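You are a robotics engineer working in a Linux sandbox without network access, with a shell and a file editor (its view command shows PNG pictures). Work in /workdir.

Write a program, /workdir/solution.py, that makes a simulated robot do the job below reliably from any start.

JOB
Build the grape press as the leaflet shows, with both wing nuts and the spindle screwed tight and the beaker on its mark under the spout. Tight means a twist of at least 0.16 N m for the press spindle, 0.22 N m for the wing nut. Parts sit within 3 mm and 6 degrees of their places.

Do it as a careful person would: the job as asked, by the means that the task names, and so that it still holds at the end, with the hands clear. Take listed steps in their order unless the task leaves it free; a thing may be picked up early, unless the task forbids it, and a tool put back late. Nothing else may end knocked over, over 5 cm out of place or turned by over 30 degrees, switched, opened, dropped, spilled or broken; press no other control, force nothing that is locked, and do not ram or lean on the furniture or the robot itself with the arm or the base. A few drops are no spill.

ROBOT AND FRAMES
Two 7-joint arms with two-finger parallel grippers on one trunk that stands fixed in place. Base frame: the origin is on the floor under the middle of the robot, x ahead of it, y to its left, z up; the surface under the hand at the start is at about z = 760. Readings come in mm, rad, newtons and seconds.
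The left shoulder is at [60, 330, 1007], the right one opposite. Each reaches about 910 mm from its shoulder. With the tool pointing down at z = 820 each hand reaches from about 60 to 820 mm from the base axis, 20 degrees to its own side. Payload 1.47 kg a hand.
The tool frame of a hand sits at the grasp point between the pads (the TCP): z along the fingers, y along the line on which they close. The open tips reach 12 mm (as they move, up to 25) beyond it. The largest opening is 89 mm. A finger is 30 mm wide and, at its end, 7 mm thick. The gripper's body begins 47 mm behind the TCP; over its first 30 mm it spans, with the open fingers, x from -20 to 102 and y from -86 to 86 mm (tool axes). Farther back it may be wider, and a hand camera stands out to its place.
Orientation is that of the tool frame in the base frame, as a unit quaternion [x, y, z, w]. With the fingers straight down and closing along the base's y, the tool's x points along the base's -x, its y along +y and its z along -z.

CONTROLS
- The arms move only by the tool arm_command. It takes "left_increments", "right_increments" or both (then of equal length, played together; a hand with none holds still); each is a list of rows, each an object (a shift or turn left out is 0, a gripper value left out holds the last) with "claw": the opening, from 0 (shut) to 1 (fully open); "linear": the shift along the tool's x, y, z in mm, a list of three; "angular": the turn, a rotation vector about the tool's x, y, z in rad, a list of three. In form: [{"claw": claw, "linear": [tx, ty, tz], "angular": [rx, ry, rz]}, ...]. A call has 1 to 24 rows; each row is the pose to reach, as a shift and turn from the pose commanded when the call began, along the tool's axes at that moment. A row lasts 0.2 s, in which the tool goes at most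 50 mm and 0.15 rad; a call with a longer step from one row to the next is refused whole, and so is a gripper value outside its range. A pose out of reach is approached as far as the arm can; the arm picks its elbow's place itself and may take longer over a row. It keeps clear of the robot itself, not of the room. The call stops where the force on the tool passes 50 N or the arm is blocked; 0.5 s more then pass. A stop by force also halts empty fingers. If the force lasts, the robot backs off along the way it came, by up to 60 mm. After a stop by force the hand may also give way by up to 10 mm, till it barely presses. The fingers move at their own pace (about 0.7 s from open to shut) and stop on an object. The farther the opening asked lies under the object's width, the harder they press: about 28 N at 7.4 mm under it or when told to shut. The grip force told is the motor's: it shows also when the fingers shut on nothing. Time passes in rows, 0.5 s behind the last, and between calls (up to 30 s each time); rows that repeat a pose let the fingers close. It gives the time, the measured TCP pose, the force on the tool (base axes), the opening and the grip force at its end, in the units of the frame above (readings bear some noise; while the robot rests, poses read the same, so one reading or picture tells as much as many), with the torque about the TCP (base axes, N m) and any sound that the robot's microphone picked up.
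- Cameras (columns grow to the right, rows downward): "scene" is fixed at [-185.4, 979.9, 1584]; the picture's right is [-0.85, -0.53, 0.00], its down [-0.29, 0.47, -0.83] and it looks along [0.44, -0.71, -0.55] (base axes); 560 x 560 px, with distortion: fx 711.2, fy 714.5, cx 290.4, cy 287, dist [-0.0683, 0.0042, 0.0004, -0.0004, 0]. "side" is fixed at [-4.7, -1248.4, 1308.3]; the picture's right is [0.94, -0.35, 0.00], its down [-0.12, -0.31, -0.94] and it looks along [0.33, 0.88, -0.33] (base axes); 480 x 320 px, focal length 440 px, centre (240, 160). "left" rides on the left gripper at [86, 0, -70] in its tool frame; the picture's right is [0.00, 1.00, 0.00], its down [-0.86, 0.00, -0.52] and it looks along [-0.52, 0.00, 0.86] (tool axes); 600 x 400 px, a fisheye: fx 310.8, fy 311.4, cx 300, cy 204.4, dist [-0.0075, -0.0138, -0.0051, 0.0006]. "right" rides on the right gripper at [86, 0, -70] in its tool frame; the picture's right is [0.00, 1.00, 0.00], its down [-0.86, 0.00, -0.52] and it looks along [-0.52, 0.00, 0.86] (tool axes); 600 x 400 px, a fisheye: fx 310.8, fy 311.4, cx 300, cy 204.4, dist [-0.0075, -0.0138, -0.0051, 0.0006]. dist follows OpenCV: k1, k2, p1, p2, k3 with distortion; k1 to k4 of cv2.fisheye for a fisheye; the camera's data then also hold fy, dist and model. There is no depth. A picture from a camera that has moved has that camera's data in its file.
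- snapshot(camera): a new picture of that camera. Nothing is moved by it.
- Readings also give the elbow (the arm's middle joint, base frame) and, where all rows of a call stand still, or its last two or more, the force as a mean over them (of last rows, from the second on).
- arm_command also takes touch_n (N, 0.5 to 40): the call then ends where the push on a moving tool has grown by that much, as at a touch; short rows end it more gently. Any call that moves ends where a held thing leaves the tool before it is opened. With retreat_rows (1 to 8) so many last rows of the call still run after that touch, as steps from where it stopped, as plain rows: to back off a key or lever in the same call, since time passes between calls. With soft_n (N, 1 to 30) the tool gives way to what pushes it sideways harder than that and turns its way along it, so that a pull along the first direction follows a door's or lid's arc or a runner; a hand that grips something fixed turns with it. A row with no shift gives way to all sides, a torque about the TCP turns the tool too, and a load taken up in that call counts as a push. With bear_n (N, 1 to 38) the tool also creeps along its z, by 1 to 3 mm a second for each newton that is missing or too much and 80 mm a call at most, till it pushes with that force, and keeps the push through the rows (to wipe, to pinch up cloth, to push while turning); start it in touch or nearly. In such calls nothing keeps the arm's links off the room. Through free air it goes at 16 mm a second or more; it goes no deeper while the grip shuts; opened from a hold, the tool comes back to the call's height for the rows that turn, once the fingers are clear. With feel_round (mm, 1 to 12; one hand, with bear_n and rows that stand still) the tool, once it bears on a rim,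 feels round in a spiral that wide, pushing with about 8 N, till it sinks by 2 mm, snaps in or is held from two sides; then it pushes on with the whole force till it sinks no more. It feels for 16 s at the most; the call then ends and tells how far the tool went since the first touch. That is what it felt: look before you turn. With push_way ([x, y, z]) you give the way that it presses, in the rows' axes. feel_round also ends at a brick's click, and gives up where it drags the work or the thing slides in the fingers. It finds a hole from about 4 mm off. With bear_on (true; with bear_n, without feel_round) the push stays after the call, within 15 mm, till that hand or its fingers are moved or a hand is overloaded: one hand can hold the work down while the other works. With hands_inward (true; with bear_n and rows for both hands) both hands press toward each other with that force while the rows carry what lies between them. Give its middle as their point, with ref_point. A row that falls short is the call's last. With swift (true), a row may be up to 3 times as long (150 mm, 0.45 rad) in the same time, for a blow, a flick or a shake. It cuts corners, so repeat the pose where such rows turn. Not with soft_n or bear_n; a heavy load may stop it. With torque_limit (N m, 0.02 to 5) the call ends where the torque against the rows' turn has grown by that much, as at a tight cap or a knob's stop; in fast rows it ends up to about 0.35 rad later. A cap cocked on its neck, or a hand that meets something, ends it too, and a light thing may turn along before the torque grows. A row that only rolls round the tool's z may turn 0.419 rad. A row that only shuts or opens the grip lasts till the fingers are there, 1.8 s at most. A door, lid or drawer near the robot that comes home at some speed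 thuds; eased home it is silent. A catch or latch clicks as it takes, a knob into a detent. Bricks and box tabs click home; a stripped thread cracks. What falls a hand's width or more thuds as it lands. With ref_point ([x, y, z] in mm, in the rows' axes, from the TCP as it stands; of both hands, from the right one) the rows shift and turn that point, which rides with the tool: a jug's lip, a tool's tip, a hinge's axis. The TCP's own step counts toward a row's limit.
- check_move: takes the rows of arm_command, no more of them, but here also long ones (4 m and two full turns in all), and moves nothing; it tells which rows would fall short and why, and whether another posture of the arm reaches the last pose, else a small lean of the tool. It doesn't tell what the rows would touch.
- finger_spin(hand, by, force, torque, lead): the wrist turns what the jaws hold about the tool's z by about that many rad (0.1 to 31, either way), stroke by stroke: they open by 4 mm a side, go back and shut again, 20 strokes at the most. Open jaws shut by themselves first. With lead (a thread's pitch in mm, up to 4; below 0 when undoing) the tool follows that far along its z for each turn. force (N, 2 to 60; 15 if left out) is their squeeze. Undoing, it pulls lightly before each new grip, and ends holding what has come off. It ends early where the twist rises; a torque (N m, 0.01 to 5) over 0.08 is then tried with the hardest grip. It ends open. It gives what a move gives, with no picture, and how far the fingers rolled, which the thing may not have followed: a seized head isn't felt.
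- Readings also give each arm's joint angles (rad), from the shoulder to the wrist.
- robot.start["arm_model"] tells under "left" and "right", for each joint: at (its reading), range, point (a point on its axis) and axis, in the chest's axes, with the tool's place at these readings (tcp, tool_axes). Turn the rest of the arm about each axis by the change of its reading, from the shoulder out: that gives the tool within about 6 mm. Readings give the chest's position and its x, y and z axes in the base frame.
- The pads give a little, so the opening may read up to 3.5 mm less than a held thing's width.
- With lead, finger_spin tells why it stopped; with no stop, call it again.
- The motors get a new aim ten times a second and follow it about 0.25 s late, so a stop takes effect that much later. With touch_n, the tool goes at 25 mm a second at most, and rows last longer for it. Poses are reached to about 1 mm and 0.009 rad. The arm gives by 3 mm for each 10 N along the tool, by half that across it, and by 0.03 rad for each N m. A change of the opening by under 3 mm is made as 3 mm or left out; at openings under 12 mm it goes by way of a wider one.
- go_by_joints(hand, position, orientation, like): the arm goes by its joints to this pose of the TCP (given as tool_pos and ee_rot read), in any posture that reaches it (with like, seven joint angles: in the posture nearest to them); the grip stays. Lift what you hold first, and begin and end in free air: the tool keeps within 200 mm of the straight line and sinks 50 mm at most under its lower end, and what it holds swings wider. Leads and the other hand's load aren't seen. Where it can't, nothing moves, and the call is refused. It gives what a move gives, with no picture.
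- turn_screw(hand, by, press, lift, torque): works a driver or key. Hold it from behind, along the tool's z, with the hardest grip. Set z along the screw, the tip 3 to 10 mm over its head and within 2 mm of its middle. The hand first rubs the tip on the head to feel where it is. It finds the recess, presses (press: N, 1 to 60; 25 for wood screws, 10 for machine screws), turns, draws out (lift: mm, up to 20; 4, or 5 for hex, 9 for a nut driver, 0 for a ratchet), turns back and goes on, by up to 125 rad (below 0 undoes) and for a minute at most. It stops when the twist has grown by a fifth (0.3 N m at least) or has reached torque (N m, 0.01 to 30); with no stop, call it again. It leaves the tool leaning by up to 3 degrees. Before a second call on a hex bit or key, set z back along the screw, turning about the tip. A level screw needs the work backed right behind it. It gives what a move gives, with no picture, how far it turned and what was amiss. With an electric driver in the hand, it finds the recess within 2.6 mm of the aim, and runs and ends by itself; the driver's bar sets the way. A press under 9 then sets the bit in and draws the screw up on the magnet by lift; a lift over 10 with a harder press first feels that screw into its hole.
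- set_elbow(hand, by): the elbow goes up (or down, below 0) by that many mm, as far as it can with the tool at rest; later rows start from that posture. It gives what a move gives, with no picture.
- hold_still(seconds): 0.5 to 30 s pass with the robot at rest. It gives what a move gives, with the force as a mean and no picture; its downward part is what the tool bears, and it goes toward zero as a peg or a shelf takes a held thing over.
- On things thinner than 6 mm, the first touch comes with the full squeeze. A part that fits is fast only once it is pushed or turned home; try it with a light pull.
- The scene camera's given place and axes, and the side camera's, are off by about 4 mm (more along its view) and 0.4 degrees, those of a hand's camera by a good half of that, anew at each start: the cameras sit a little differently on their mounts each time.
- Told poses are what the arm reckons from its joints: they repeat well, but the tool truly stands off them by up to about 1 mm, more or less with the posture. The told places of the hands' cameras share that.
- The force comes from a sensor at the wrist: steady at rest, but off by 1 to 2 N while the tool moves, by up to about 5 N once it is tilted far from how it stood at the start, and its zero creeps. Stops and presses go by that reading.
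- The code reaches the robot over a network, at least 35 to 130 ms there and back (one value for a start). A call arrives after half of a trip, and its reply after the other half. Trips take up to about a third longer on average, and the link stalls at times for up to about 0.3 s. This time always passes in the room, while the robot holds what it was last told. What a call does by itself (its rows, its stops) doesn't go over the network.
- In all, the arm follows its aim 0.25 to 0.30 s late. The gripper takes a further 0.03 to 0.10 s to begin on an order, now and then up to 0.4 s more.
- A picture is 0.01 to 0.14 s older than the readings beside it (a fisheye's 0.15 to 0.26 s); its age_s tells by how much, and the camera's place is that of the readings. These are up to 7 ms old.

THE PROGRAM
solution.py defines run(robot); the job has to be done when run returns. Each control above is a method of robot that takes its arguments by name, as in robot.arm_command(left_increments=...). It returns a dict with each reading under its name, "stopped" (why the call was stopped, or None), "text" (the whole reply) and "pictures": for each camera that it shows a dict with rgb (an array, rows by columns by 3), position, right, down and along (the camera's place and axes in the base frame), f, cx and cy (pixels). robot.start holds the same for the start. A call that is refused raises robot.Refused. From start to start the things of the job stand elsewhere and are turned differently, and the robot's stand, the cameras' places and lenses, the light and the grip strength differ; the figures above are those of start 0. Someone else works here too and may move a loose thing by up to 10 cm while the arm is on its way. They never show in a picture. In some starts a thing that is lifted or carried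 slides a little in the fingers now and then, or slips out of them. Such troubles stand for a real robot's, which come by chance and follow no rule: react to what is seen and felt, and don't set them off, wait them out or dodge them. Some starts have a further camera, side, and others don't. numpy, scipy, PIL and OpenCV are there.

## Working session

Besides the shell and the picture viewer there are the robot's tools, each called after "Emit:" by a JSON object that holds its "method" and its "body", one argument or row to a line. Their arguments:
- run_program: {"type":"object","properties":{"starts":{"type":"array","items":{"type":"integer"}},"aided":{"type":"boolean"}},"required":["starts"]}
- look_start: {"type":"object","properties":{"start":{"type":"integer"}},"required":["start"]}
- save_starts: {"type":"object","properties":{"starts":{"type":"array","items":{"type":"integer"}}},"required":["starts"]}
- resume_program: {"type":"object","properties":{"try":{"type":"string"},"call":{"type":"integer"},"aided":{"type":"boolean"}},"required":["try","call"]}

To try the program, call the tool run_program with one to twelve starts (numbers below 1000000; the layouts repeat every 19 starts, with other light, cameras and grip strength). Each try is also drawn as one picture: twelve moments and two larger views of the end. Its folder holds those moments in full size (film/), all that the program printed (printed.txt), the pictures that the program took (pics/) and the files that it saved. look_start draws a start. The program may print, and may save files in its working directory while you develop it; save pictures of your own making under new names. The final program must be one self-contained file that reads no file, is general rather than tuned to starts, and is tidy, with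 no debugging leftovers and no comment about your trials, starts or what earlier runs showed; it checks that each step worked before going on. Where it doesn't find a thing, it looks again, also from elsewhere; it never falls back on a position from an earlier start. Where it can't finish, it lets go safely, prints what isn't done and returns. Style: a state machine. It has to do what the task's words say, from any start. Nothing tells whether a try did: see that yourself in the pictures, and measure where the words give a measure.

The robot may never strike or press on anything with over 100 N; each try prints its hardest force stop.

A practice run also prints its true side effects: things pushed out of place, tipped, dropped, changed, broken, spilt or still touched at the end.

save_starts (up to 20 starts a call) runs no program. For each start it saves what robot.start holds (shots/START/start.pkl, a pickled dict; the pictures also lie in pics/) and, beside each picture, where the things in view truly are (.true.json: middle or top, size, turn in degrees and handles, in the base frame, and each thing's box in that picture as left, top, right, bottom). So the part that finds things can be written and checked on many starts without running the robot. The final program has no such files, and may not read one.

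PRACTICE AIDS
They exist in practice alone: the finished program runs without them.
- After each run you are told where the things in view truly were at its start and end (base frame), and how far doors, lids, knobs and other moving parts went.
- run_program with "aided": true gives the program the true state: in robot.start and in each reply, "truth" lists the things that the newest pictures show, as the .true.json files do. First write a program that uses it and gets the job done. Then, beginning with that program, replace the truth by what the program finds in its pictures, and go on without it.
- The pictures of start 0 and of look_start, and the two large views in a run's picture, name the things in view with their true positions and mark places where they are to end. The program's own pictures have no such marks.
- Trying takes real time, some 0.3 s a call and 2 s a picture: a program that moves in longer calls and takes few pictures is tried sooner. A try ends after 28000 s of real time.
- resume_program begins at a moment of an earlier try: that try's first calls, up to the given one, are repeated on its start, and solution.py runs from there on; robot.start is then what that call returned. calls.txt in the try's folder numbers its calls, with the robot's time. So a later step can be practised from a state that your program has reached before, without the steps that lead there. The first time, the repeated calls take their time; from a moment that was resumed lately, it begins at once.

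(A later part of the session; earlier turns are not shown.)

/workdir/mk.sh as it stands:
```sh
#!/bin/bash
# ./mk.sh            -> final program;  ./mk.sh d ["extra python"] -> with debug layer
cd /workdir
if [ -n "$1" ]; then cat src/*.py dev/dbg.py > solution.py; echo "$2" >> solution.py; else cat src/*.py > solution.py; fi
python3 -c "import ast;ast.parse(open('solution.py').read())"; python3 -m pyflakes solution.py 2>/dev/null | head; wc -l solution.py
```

```bash
cd /workdir; cat src/g_plan.py
```

```text
# ---------------------------------------------------------------- grips

FREE = 20.0
SLACK = 10.0
ACROSS_X = turn(EZ * math.pi / 2)


def lean(T):
    """How far a tool is from pointing straight down."""
    return math.pi - tilt_of(T)


class Grip:
    """A way to hold a part: the tool's pose in the part's frame, and how far the fingers may stop short of it."""

    def __init__(self, pinch, T, cost, spare):
        self.T, self.cost, self.spare = T, cost, spare
        self.width, self.least, self.risk = pinch.width, pinch.least, pinch.risk


class Pinch:
    """Two opposite faces of a part, across the y of a frame; xs and zs bound where they may be held.

    skew: how far each face lies aside of the other, along x. risk: how readily the part turns out of the pinch.
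    least: the smallest opening at which the shut fingers still hold the part.
    """

    TURNS = [turn(EY * k * math.pi / 12) @ turn(EZ * flip) for k in range(24) for flip in (0, math.pi)]

    def __init__(self, T, width, xs, zs, cost=0.0, skew=0.0, step=2.5, risk=0.0, least=None):
        self.T, self.width, self.cost, self.step, self.risk = T, width, cost, step, risk
        self.least = least or max(0.45 * width, width - 6)
        self.patches = np.array([grid(np.linspace(*xs, 5) + side * skew, [0], np.linspace(*zs, 5)) for side in (-1, 1)])

    @functools.cache
    def grips(self, k):
        """The grips with the tool in the k-th turn about the closing axis, the firmest first."""
        x, _, z = np.moveaxis(self.patches @ self.TURNS[k][:3, :3], 2, 0)
        out = []
        for aside, depth in grid(span(15, 1.2 * self.step), np.arange(z.min() + 2, z.max() + 8, self.step)):
            inside = np.minimum(15 - np.abs(x - x.mean() - aside), np.minimum(depth - z, 34 - depth + z))
            cover = np.clip(inside / 4, 0, 1).mean(1).min()
            if cover > 0.25:
                tcp = pose((x.mean() + aside, 0, depth - finger_tip(self.width)))
                cost = self.risk + 1.5 * (1 - cover) ** 2 + 0.012 * abs(aside) + 0.003 * (depth - z.min())
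                out.append(Grip(self, self.T @ self.TURNS[k] @ tcp, cost, np.clip(depth - z.min() - 7, 3, 6)))
        return sorted(out, key=lambda grip: grip.cost)


def rough_pinches(thing, heading):
    """Level pinches across a part as it lies, from all round, whatever faces they meet."""
    for spin in spins(18, math.pi):
        T = inv(thing.T) @ flat(*thing.centre, heading) @ spin
        corners = apply(inv(T), thing.kind.corners)
        ends = corners[[corners[:, 1].argmin(), corners[:, 1].argmax()]]
        width, askew = ends[1, 1] - ends[0, 1], np.linalg.norm((ends[1] - ends[0])[::2])
        if width < OPEN - SLACK:
            yield Pinch(T @ pose(ends.mean(0)), width, (-3, 3), (-3, 3), askew / width, step=1.5, least=2.5)


def spins(count, period=2 * math.pi):
    return [turn(EZ * period * k / count) for k in range(count)]


def flips(height):
    return [np.eye(4), pose((0, 0, height), rot(EX * math.pi))]


PINCHES = {
    STAVE: [Pinch(flip @ across, width, (-half, half), zs, cost + extra) for flip in flips(76)
            for across, width, half, cost in ((ACROSS_X, 9, 12, 0), (np.eye(4), 28, 3, 0.2))
            for zs, extra in (((54, 73), 0), ((34, 54), 0.5))]
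    + [Pinch(pose((0, 0, 38), rot(EX * math.pi / 2)), 76, (-2.5, 2.5), (-12, 12), 1, step=1.5)],
    HOOP: [Pinch(spin, 7, (69, 88), (1, 15)) for spin in spins(2)]
    + [Pinch(spin @ pose((0, 64.5, 0)), 5.3, (-10, 10), (1, 15), 1) for spin in spins(8)],
    RING: [Pinch(spin, 7, (69, 88), (1, 13)) for spin in spins(2)]
    + [Pinch(spin @ pose((0, 59.5, 0)), 15, (-10, 10), (5, 19), 1) for spin in spins(8)],
    PLUNGER: [Pinch(spin, 24, (0, 0), zs, cost) for spin in spins(6, math.pi)
              for zs, cost in (((57, 75), 0), ((35, 55), 0.5))],
    YOKE: [Pinch(ACROSS_X, 30, (x - 10, x + 10), (2, 17), abs(x) / 80) for x in (0, -40, 40)],
    NUT: [Pinch(turn(EZ * roll) @ ACROSS_X, 39.7, (-0.5, 0.5), (15, 21), 0, 13 * roll, 1, 4 * abs(roll))
          for roll in (0, -0.13, 0.13, -0.26, 0.26)]
    + [Pinch(np.eye(4), 17, (-2, 2), (4, 12), 0.1)]
    + [Pinch(pose((0, 0, 11.1), rot(EX * math.pi / 2)), 22.2, xs, (-1.5, 1.5), cost, skew, 1.2)
       for xs, skew, cost in (((-1, 1), 10.5, 0.2), ((7, 12), 0, 0.8), ((-12, -7), 0, 0.8))],
    SPINDLE: [Pinch(spin, width, (0, 0), zs, cost) for spin in spins(12, math.pi)
              for width, zs, cost in ((51.5, (-2, 11), 0), (21.4, (-17, -6), 0.6), (9.5, (-45, -25), 1))]
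    + [Pinch(spin @ pose((0, 0, 4.1), rot(EX * math.pi / 2)), 15.8, (-8, 8), (13, 23), 0.7) for spin in spins(12)],
    BEAKER: [Pinch(spin, 48, (0, 0), (14, 34)) for spin in spins(6, math.pi)],
}
SYMMETRIES = {
    STAVE: [spin @ flip for spin in spins(2) for flip in flips(76)],
    HOOP: [spin @ flip for spin in spins(2) for flip in flips(16)],
    RING: spins(2), YOKE: spins(2), PLUNGER: spins(12), NUT: spins(12), SPINDLE: spins(12), BEAKER: spins(12),
}


# ---------------------------------------------------------------- planning a carry

class Place:
    """Where a part is to be put down: the poses that will do, how deep it sinks in, and its way in from aside."""

    def __init__(self, poses, entry=0.0, aside=np.zeros(3), final=False):
        self.poses, self.entry, self.aside, self.final = poses, entry, aside, final


class Carry:
    """A planned carry. The ways are rows of tool poses from the work out into free air."""

    def __init__(self, cost, arm, thing, grip, place, goal, ways, postures):
        self.cost, self.arm, self.thing, self.grip, self.place, self.goal = cost, arm, thing, grip, place, goal
        self.approach, self.lift, self.lower, self.leave = ways
        self.q_pick, self.q_place = postures


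def load_balls(gap, kind=None, hold=None):
    """Balls round the hand and the part in it, in the tool's frame."""
    hand = hand_balls(round(gap), False)[0]
    return hand if kind is None else np.vstack([hand, placed(kind.balls, hold)])


def way_out(T, direction, room, balls, least=30.0):
    """Tool poses along a direction, up to the first one in free air."""
    way = [T]
    for far in np.arange(15, 240, 15):
        way.append(shifted(T, far * direction))
        if far >= least and room.clearance(placed(balls, way[-1]), FREE) >= FREE:
            return way
    return None


class Planner:
    """Finds an arm and a grip that take a part from where it lies to a place."""

    def __init__(self, arms, scene, thing, margin, failed=(), but=(), pinches=()):
        self.arms, self.thing, self.margin, self.failed = arms, thing, margin, failed
        self.pinches = list(pinches) or PINCHES[thing.kind]
        self.room = scene.room(thing, *but, fenced=margin > 0)
        self.own = Room(thing.kind.shape.solids)
        self.measured, self.reached = {}, {}

    @staticmethod
    def bearing(T):
        return tuple(np.rint(T[:3, :2].ravel() * 40))

    def postures(self, arm, T):
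        key = (arm, *np.rint(T[:3, 3] / 40), self.bearing(T))
        if key not in self.reached:
            self.reached[key] = arm.chain.postures(T)
        return self.reached[key]

    def clearance(self, room, tool, gap):
        """The hand's clearance. A pose too near one that was found cramped needs no measuring."""
        earlier = self.measured.setdefault((room, gap, self.bearing(tool)), [])
        for position, clearance in earlier:
            far = math.dist(position, tool[:3, 3])
            if far < 0.3 or clearance + far < self.margin:
                return clearance
        earlier.append((tuple(tool[:3, 3]), room.hand_clearance(tool, gap, self.margin)))
        return earlier[-1][1]

    def elbow_room(self, grip, goal):
        """The hand's clearance at both ends together, or None if it doesn't fit in, open or shut."""
        least = [6.0, 6.0]
        for gap, (end, T) in itertools.product((grip.width + SLACK, grip.width), enumerate((self.thing.T, goal))):
            least[end] = min(least[end], self.clearance(self.room, T @ grip.T, gap))
            if least[end] < self.margin:
                return None
        return sum(least) if self.clearance(self.own, grip.T, grip.width + SLACK) >= self.margin else None

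    def doubt(self, grip):
        """What speaks against a grip that is like those that have failed (each an arm and its tool's pose)."""
        gaps = [apart(self.thing.T @ grip.T, tool) for _, tool in self.failed]
        return sum(0.6 * max(0, 1 - far / 12 - angle / 0.5) for far, angle in gaps)

    def ways(self, grip, T, aside):
        """For the part at a pose: the ways out of the open hand and of the loaded hand, or None."""
        kind, tool, gap = self.thing.kind, T @ grip.T, grip.width + SLACK
        empty = way_out(tool, -tool[:3, 2], Room(self.room.solids + kind.shape.bodies(T)), load_balls(gap), 45)
        loaded = way_out(shifted(tool, aside), EZ, self.room, load_balls(grip.width, kind, inv(grip.T)))
        if empty and loaded and all(self.clearance(self.room, step, width) >= self.margin - 0.7
                                    for width, way in ((grip.width, loaded), (gap, empty)) for step in way[:7]):
            return empty, loaded
        return None

    def posture(self, arm, first, second):
        """The strain and the posture with which an arm goes in along one way and out along another."""
        for q in self.postures(arm, first[0]):
            q = arm.chain.solve(first[-1], q, stiff=40)
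            path = q is not None and arm.chain.follow([first[-1], first[0], second[-1]], q)
            if path and all(arm.chain.clear(q, load_balls(OPEN), self.room, 14) for q in path):
                return max(map(arm.chain.strain, path)), q
        return None

    def options(self, place):
        """The tool's turns at both ends that are worth trying, the most upright first."""
        out = []
        for pinch in self.pinches:
            for k, turned in enumerate(Pinch.TURNS):
                tool = pinch.T @ turned
                if (low := lean(self.thing.T @ tool)) < 1.2:
                    out += [(pinch.cost + 0.7 * low ** 2 + 0.6 * high ** 2, pinch, k, goal)
                            for goal in place.poses if (high := lean(goal @ tool)) < 1.75]
        return sorted(out, key=lambda option: option[0])

    def carries(self, grip, place, goal, cost):
        """The carries with one grip, one for each arm that can do it."""
        arms = [arm for arm in self.arms if all(self.postures(arm, T @ grip.T) for T in (self.thing.T, goal))]
        near = apart(self.thing.T, goal)[0] < 25
        here = arms and self.ways(grip, self.thing.T, place.aside * near)
        there = here and self.ways(grip, goal, place.aside)
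        for arm in arms if there else ():
            start = self.posture(arm, *here)
            end = start and self.posture(arm, *there[::-1])
            if end:
                bias = 0.1 * self.arms.index(arm) + 0.15 * sum(arm is failed for failed, _ in self.failed)
                yield Carry(cost + 0.4 * max(start[0], end[0]) ** 2 + bias, arm, self.thing,
                            grip, place, goal, (*here, *there[::-1]), (start[1], end[1]))

    def carry(self, place):
        """The best carry to a place, or None."""
        found, bound = [], np.inf
        for base, pinch, k, goal in self.options(place):
            if base > bound or len(found) > 12:
                break
            fitting = []
            for grip in pinch.grips(k):
                if base + grip.cost > bound or len(fitting) > 8:
                    break
                if (room := self.elbow_room(grip, goal)) is not None:
                    fitting.append((base + grip.cost + 0.05 * (12 - room) + self.doubt(grip), grip))
            for cost, grip in sorted(fitting, key=lambda pair: pair[0])[:3]:
                if cost < bound and (carries := list(self.carries(grip, place, goal, cost))):
                    found += carries
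                    bound = min(carry.cost for carry in found) - 0.08
                    break
        return min(found, key=lambda carry: carry.cost, default=None)

    def shove(self, table_edge):
        """An arm, its posture and a stroke of its shut fingers that pushes the part out into the open; or None."""
        thing = self.thing
        corners = apply(thing.T, thing.kind.corners)
        low, top = corners[:, 2].min(), corners[:, 2].max()
        walls = Room([table_edge, *(solid for solid in self.room.solids if solid.corners[:, 2].max() > low + 4)])

        def openness(*shifts):
            return np.mean([walls.clearance(placed(thing.kind.balls, shifted(thing.T, by)), 20) for by in shifts])
        ways = [(openness(8 * way, 18 * way, 30 * way) - openness(np.zeros(3)), way) for way in circle(1, 0, 12)]
        for gain, way in sorted(ways, key=lambda pair: -pair[0]):
            behind = thing.centre + way * (((corners - thing.centre) @ way).min() - 15)
            for z, side, arm in itertools.product(np.arange(low + 2, top - 3, 2), (1, -1), self.arms) if gain > 4 else ():
                start = downward((*behind[:2], z + finger_tip(0)), math.atan2(side * way[0], -side * way[1]))
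                stroke = [shifted(start, far * way + up * EZ) for far, up in ((0, 90), (0, 0), (18, 0), (36, 0), (28, 90))]
                if all(self.room.hand_clearance(T, 0, 1) >= 1 for T in stroke):
                    if posture := self.posture(arm, stroke[1::-1], stroke[3:]):
                        return arm, posture[1], stroke
        return None


# ---------------------------------------------------------------- changing the grip

ON_SIDE = turn(EX * math.pi / 2)
RESTS = {
    STAVE: [(turn(EY * math.pi / 2), SYMMETRIES[STAVE])],
    NUT: [(np.eye(4), spins(12)), (ON_SIDE, spins(2))],
    SPINDLE: [(turn(EX * 1.22), spins(6))],
    BEAKER: [(np.eye(4), spins(12)), (ON_SIDE, spins(12))],
    **{kind: [(np.eye(4), SYMMETRIES[kind])] for kind in (HOOP, RING, YOKE, PLUNGER)},
}


def holders(kind, rack):
    """The places on the rack that hold a part ready for a firm grip."""
    if kind is STAVE:
        return [Place([rack @ pose((x, y, BOARD)) @ same for same in SYMMETRIES[kind]], 15)
                for y in span(104, 52) for x in RAILS[::-1]]
    if kind is NUT:
        return [Place([rack @ flat(x, y, 792.3, yaw) @ ON_SIDE @ same for same in spins(2)])
                for y in (-70, 20) for x in RAILS[::-1] for yaw in (0, math.pi)]
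    return [Place([rack @ pose(BLOCK + 18 * EZ) @ same for same in spins(12)], 38)] if kind is SPINDLE else []


def perches(scene, thing, rests, places=()):
    """Free places to put a part down for a new grip: of those given, and on the trays in each way of resting."""
    kind, places, spots = thing.kind, list(places), []
    standing = Room([body for body in scene.bodies(thing) if body.corners[:, 2].max() > BOARD + 1])
    for tray in (MAT, RACK):
        points = apply(scene.one(tray).T, grid(span(100, 20), span(80, 20), [BOARD]))
        spots.append(max(points, key=lambda point: standing.clearance(np.array([[*point, 0]]), 120)))
    for (rest, symmetries), point in itertools.product(rests, spots):
        on_ground = shifted(rest, -np.array([*apply(rest, kind.middle)[:2], apply(rest, kind.corners)[:, 2].min()]))
        for spin in spins(6) if tilt_of(rest) > 0.1 or len(symmetries) < 4 else spins(1):
            places.append(Place([pose(point) @ spin @ on_ground @ same for same in symmetries]))
    others = scene.room(thing, scene.one(RACK), scene.one(MAT), fenced=False)
    return [place for place in places if others.clearance(placed(kind.balls, place.poses[0]), 6) >= 6
            and min(far + 50 * angle for far, angle in (apart(T, thing.T) for T in place.poses)) > 20]


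def detour(arms, scene, thing, place, margin, failed):
    """A carry to a perch from which a part can be taken to its place; else to any perch, or None."""
    planner, fallback = Planner(arms, scene, thing, margin, failed), None
    for perch in perches(scene, thing, RESTS[thing.kind], holders(thing.kind, scene.one(RACK).T))[:16]:
        if carry := planner.carry(perch):
            if Planner(arms, scene, Thing(thing.kind, carry.goal), margin, but=[thing]).carry(place):
                return carry
            fallback = fallback or carry
    return fallback


def best_carry(arms, scene, things, place, margin, failed):
    """A carry for the first part that has one: straight to its place if the grip is firm, else by way of a perch."""
    for thing in things:
        carry = Planner(arms, scene, thing, margin, failed).carry(place)
        if not carry or carry.grip.cost > 0.3:
            other = detour(arms, scene, thing, place, margin, failed)
            carry = other if other and (not carry or other.grip.cost < carry.grip.cost - 0.15) else carry
        if carry:
            return carry
    return None


def rough_carry(arms, scene, thing, margin, failed):
    """A carry of a part that lies too cramped for its proper grips, just as it lies, out into the open."""
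    planner = Planner(arms, scene, thing, margin, failed, pinches=rough_pinches(thing, yaw_of(scene.one(RACK).T)))
    carries = (planner.carry(perch) for perch in perches(scene, thing, [(pose(matrix=thing.T[:3, :3]), spins(1))]))
    return next(filter(None, carries), None)
```

```bash
cd /workdir; ./mk.sh d; cp -r src /tmp/src_028; cat dev/dbg.py; cat dev/drops.py
```

```text
2556 solution.py


# ---- DEBUG
import pickle, time, os, glob
np.set_printoptions(suppress=True,precision=2,linewidth=200,legacy='1.25')
TRUTH=[None]; SAMPLES=[]; COLLECT=False; LOG=[]; TRACE=[]; FITS=[]; CALLS=[0]; NOW=[0.0]; CK={}
import builtins
OUT=open('log.txt','w',buffering=1); NOTES=[]
def print(*a,**k):
    builtins.print(*a,file=OUT,**k)
    if str(a[0])[:1].isalpha(): NOTES.append(f'{CALLS[0]}:{a[0]}')
def show(T): return np.r_[T[:3,3],np.degrees([yaw_of(T),tilt_of(T)])].round(1)
def diff(A,B): return np.r_[A[:3,3]-B[:3,3],np.degrees(rotvec(A@inv(B)))].round(1)
_vinit=View.__init__
def _vi(self,picture,camera,tool,gap):
    _vinit(self,picture,camera,tool,gap); self.n=len(LOG)
    LOG.append(dict(picture=dict(picture,rgb=cv2.imencode('.png',np.asarray(picture['rgb']))[1]),tool=tool,gap=gap,camera=camera,call=CALLS[0],truth=TRUTH[0]))
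View.__init__=_vi
def note(tag,fit,T0,name=''):
    FITS.append((tag,name,[v.n for v in fit.views],T0,fit.T))
    print(f'    {tag} {name} v{[v.n for v in fit.views]} m{fit.match:.2f} e{fit.evidence:.0f} d{diff(fit.T,T0)}')
def wrapm(cls,name,f):
    old=getattr(cls,name); setattr(cls,name,lambda self,*a,**k:f(old,self,*a,**k))
def _refit(old,self,thing,*a,**k):
    f=old(self,thing,*a,**k)
    if len(f.views)==1: note('refit',f,thing.T,thing.kind.name)
    return f
wrapm(Scene,'refit',_refit)
def _rec(old,self,kind,views,poses,*a,**k):
    f=old(self,kind,views,poses,*a,**k); note('rec',f,min(poses,key=lambda T:np.dot(apart(T,f.T),(1,20))),kind.name); return f
wrapm(Scene,'recognise',_rec)
def _fp(old,self,views,T,*a,**k):
    f=old(self,views,T,*a,**k); note('press',f,T,'press base')
    if k.get('camera'): print('    mount',diff(k['camera'].mount,MOUNT),show(f.T))
    return f
wrapm(Scene,'fit_press',_fp)
def _sc(old,self,kind,views,*a):
    t=time.process_time(); f=old(self,kind,views,*a)
    if f: FITS.append(('closely',kind.name,[v.n for v in views],f.T,f.T))
    print(f'    closely {kind.name} v{[v.n for v in views]} {time.process_time()-t:.1f}s',f and (round(f.match,2),round(f.evidence),apply(f.T,kind.middle).round(1),f.T[:3,2].round(2))); return f
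wrapm(Scene,'search_closely',_sc)
def _rv(old,self,views):
    b={t:t.T for t in self.things}; g=old(self,views)
    for t in g: print('    gone',t.kind.name,t.centre.round(0))
    for t in b:
        if t.kind.level and t.T is not b[t]: print('    tray moved',diff(t.T,b[t]))
    return g
wrapm(Scene,'review',_rv)
def _search(old,self,kind,views,*a,**k):
    t=time.process_time(); r=old(self,kind,views,*a,**k)
    for x in r: FITS.append(('search',kind.name,[v.n for v in views],x.T,x.T))
    print(f'    search {kind.name} v{[v.n for v in views]} {k} {time.process_time()-t:.1f}s',[(x.centre.round(1),x.T[:3,2].round(2),round(math.degrees(yaw_of(x.T)))) for x in r]); return r
wrapm(Scene,'search',_search)
_fih=fit_in_hand
def fit_in_hand(kind,hold,view):
    f=_fih(kind,hold,view); FITS.append(('hand',kind.name,[view.n],view.tool@hold,f.T))
    H=inv(view.tool)@f.T; print(f'    hand {kind.name} v{view.n} m{f.match:.2f} d{diff(H,hold)}'); return f
def _take(old,self,reply,*a):
    r=old(self,reply,*a); NOW[0]=reply['time']
    extra=[l[:150] for l in self.text.split('\n') if l and not l.startswith(('left_','right_','chest','time')) and 'allow a turn' not in l and 'as much as was asked' not in l and 'amount asked' not in l]
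    if extra and CALLS[0]: print('    !',CALLS[0],extra)
    return r
wrapm(Arm,'take',_take)
def _feel(old,self,target,*a):
    r=old(self,target,*a); print(f'    feel {"free" if r else "touch"} {diff(self.T,target)[:3]} F{self.force}'); return r
wrapm(Arm,'feel',_feel)
def _play(old,self,poses,gap=None,**k):
    r=old(self,poses,gap,**k)
    if 'torque_limit' in k: print(f'    stroke {r} z{self.T[2,3]:.1f} roll {self.roll:.2f} F{self.force} M{self.moment[2]:.2f} gap{self.gap}')
    elif len(poses)==3 and poses[0] is poses[1]: print(f'{self.moment[2]:.2f}',end=' ')
    elif gap==0: print(f'    shut {self.gap} F{self.force}')
    return r
wrapm(Arm,'play',_play)
class Counted:
    def __init__(s,robot): s.r=robot; s.Refused=robot.Refused; s.start=robot.start
    def __getattr__(s,n):
        if n.startswith('__') or n=='r': raise AttributeError(n)
        f=getattr(s.r,n)
        def g(**k):
            CALLS[0]+=1
            try: r=f(**k)
            except s.Refused as e:
                print('    refused',CALLS[0],n,str(e)[:80]); TRACE.append((CALLS[0],n,k,None)); raise
            if n=='snapshot': TRUTH[0]=r.get('truth')
            TRACE.append((CALLS[0],n,{a:(b[-1],len(b)) if a.endswith('increments') else b for a,b in k.items()},{a:b for a,b in r.items() if a not in('pictures','truth','text')})); return r
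        return g
KINDS={k.name:k for k in (PRESS,LEAFLET,RACK,MAT,STAVE,YOKE,PLUNGER,SPINDLE,RING,HOOP,BEAKER,NUT)}
def freeze(job,state):
    th=job.scene.things
    return dict(state=state,things=[(t.kind.name,t.T,t.seat) for t in th],thing=th.index(job.thing) if job.thing in th else None,
                todo=len(job.todo),arm=job.arm.name,near=job.near,opening=job.opening,goal=job.goal,phase=job.pilot.phase,active=[a.name for a in job.pilot.active],
                arms={a.name:(a.camera.mount.copy(),a.aim) for a in job.arms},start={k:job.robot.start[k] for k in ('arm_model','chest position','chest axes')})
def thaw(job,d):
    job.scene.things[:]=[Thing(KINDS[n],T) for n,T,_ in d['things']]
    for t,(_,_,seat) in zip(job.scene.things,d['things']): t.seat=seat
    job.thing=None if d['thing'] is None else job.scene.things[d['thing']]
    job.todo=STEPS[len(STEPS)-d['todo']:]; by={a.name:a for a in job.arms}
    job.arm=by[d['arm']]; job.near,job.opening,job.goal,job.pilot.phase=d['near'],d['opening'],d['goal'],d['phase']; job.pilot.active=[by[n] for n in d['active']]
    for n,(m,aim) in d['arms'].items(): by[n].camera=Camera(STEADY); by[n].camera.mount=m; by[n].aim=aim
STATES='shove survey_anew find_press_again find_press survey_mat survey_rack next_step find plan approach grasp transport align seat release check seated take_head screw tighten screw_on check_home recover give_up finish'.split()
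def trace(name):
    old=getattr(Job,name)
    def f(self):
        if name=='next_step' and STOP is not None and len(STEPS)-len(self.todo)>=STOP: return None
        if name in('survey_mat','survey_rack','next_step','find','plan','take_head','check'): CK[CALLS[0]]=freeze(self,name)
        print(f'[{CALLS[0]} t{NOW[0]:.0f} r{time.time()-T0:.0f}] {name}',f'=== {len(STEPS)-len(self.todo)} {self.step.kind.name}' if name=='next_step' else '')
        r=old(self)
        if name=='plan' and r==self.approach:
            c=self.carry; print('    %s w%.0f c%.2f/%.2f %.0f>%.0f'%(c.arm.name,c.grip.width,c.cost,c.grip.cost,np.degrees(lean(c.thing.T@c.grip.T)),np.degrees(lean(c.goal@c.grip.T))),'final' if c.place.final else 'PERCH',c.thing.centre.round(0))
        if name=='check' and self.thing: print('    off',diff(inv(self.press)@self.thing.T,self.step.nearest(inv(self.press)@self.thing.T)))
        return r
    f.__name__=name; setattr(Job,name,f)
for _n in STATES:
    if hasattr(Job,_n): trace(_n)
def judge(robot,job):
    tr={}
    for cam in ('scene','right','left'):
        for t in robot.snapshot(camera=cam).get('truth',[]): tr[t['name'],tuple(t['centre'])]=t
    tr=list(tr.values()); b=[t for t in tr if t['name']=='grape press base'][0]
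    a=math.radians(b['yaw']+90); a=a+np.clip(yaw_of(job.press)-a,-.0087,.0087)
    c=[np.array(b['centre'][:2])+30*np.array([math.cos(a),math.sin(a)])]
    st=[t['centre'][:2] for t in tr if 'stave' in t['name']]
    if len(st)==10 and math.dist(np.mean(st,0),c[0])<2: c+=[np.mean(st,0)]*2
    P=flat(*np.mean(c,0),0,a); out=[]; worst=0
    for t in tr:
        p=apply(inv(P),t['centre']); n=t['name'].split()[-1]
        if n=='stave': worst=max(worst,min(math.dist(p,apply(s.seat,(0,0,38))) for s in STEPS[:10]))
        elif n!='base':
            g=dict(hoop=(0,0,842),ring=(0,0,887.5),plunger=(0,0,872),yoke=(0,0,941),beaker=(-118,0,790)).get(n)
            if g: d=p-g; out.append('%s %.1f,%.1f,%.1f'%(n,*d)+(' %.0fd'%wrap(t['yaw']-b['yaw'],180) if n in('hoop','ring') else ''))
    print(f'TRUE staves({len(st)}) {worst:.1f}; '+'; '.join(sorted(out)))
DROP=None; DROPPED=set(); RNG=[None]
def _tr(old,self):
    n=len(STEPS)-len(self.todo); rng=RNG[0]
    if DROP and n not in DROPPED:
        DROPPED.add(n)
        if rng.random()<DROP.get(self.step.kind.name,0):
            arm,c=self.arm,self.carry; u=rng.random()
            (first,start),*stops=self.pilot.route(arm,c.lower[-1],c.q_place,load_balls(arm.gap,self.thing.kind,self.hold),self.scene.room(self.thing))
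            if u<0.35: arm.glide(between(arm.aim,first,0.3+0.7*rng.random()))
            elif u<0.85 and np.abs(stops[0][1]-start)[:6].max()<1.5: arm.glide(first); arm.swing(start+(stops[0][1]-start)*rng.random())
            else: old(self)
            print('DROP',self.step.kind.name,'u%.2f'%u,apply(inv(self.press),arm.T[:3,3]).round(0)); arm.jaws(arm.gap+6); arm.jaws(0)
            if not self.grips(): raise Trouble('injected')
    return old(self)
def _gu(old,self):
    if not DROP or len(self.todo)<2 or self.step.kind is YOKE: return old(self)
    print('SKIPPED',self.step.kind.name)
    with contextlib.suppress(Trouble): self.free_hand()
    if self.thing in self.scene.things: self.thing.seat=inv(self.press)@self.thing.T
    return self.step_done
def named(name,f):
    old=getattr(Job,name)
    def g(self): return f(old,self)
    g.__name__=name; setattr(Job,name,g)
LYING=[]
def _rc(old,self):
    if not COLLECT: return old(self)
    kind=self.step.kind; self.setbacks=0
    with contextlib.suppress(Trouble): self.free_hand()
    self.hold=None
    if self.thing in self.scene.things: self.scene.things.remove(self.thing)
    self.robot.snapshot(camera='scene'); tr=list(TRUTH[0]); A=self.pilot.look_at(self.near,200+kind.radius,CLOSE_UP); B=[]; aim=None
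    for v in A: tr+=LOG[v.n]['truth']
    new=[t for t in tr if t['name'].split()[-1]==kind.name.split()[-1] and all(math.dist(t['centre'],c)>14 for c in LYING+[x.centre for x in self.scene.things if x.kind is kind])]
    if new and new[0]['centre'][2]>700:
        LYING.append(new[0]['centre']); aim=np.array([*(new[0]['centre'][:2]+RNG[0].uniform(-70,70,2)),BOARD]); B=self.pilot.look_at(aim,200+kind.radius,CLOSE_UP)
    print('SAMPLE',kind.name,new and new[0]['centre'],self.near.round(0))
    SAMPLES.append(dict(kind=kind.name,near=self.near,A=[v.n for v in A],aim=aim,B=[v.n for v in B],true=new and new[0],ck=freeze(self,'find')))
    return self.step_done
named('recover',_rc); named('transport',_tr); named('give_up',_gu)
RESUME=None; STOP=None; T0=time.time()
def run(robot):
    robot=Counted(robot); state=None
    if RESUME:
        d=pickle.load(open(f'/workdir/runs/{RESUME[0]}/log.pkl','rb'))['ck'][RESUME[1]]; CALLS[0]=RESUME[1]
        robot.start={**robot.start,**d['start']}
        if 'left_tool_pos' not in robot.start: robot.start={**robot.r.hold_still(seconds=0.5),**d['start']}; CALLS[0]+=1
    job=Job(robot); RNG[0]=np.random.default_rng(int(np.asarray(robot.r.start['pictures']['scene']['rgb']).sum()) if 'scene' in robot.r.start.get('pictures',{}) else 1)
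    if RESUME: thaw(job,d); state=getattr(job,d['state'])
    try:
        job.run(state)
        if 'truth' in robot.start: judge(robot,job)
    finally:
        pickle.dump(dict(views=[dict(v,camera=None,mount=v['camera'].mount,cam=id(v['camera'])) for v in LOG],fits=FITS,ck=CK,trace=TRACE,samples=SAMPLES),open('log.pkl','wb'))
        print(f'END calls {CALLS[0]} t{NOW[0]:.0f} real {time.time()-T0:.0f} cpu {time.process_time():.0f} left {len(job.todo)}'); builtins.print(' | '.join([n[:40] for n in NOTES[:-3] if 'SKIP' in n]+NOTES[-3:]))
import re,glob,sys,itertools
for d in sorted(glob.glob(f'/workdir/runs/{sys.argv[1]}*')):
    out=[]; cur=None; call=0
    for l in open(d+'/log.txt'):
        m=re.match(r'\[(\d+) ',l)
        if m: call=int(m.group(1))
        if '===' in l: cur=[f'{call}',l.split('===')[1].strip()]; out.append(cur)
        elif cur is None: continue
        elif l.startswith('DROP'): cur.append('DROP'+re.sub(r'[ .]+',',',l[l.index('['):].strip()))
        elif l.startswith('SKIP'): cur.append('SKIP')
        elif re.match(r'[a-z]',l) and ': ' in l: cur.append('!'+l.split(', ')[1].split(':')[0]+':'+l.split(': ')[1].strip().replace('the ','').replace('it is ','')[:16])
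        elif m and l.split()[3] in('shove','survey_anew'): cur.append(l.split()[3])
        elif re.match(r'    (left|right) w',l): w=l.split(); cur.append(f'{call}{w[0][0]}{w[1]}{w[4][0]}')
    print(d[-2:],'last',call)
    for c in out:
        if any(x[0] in '!DS' for x in c): print('   ',' '.join(k+(f'*{n}' if (n:=len(list(g)))>1 else '') for k,g in itertools.groupby(c))[:int(sys.argv[2]) if len(sys.argv)>2 else 330])
```

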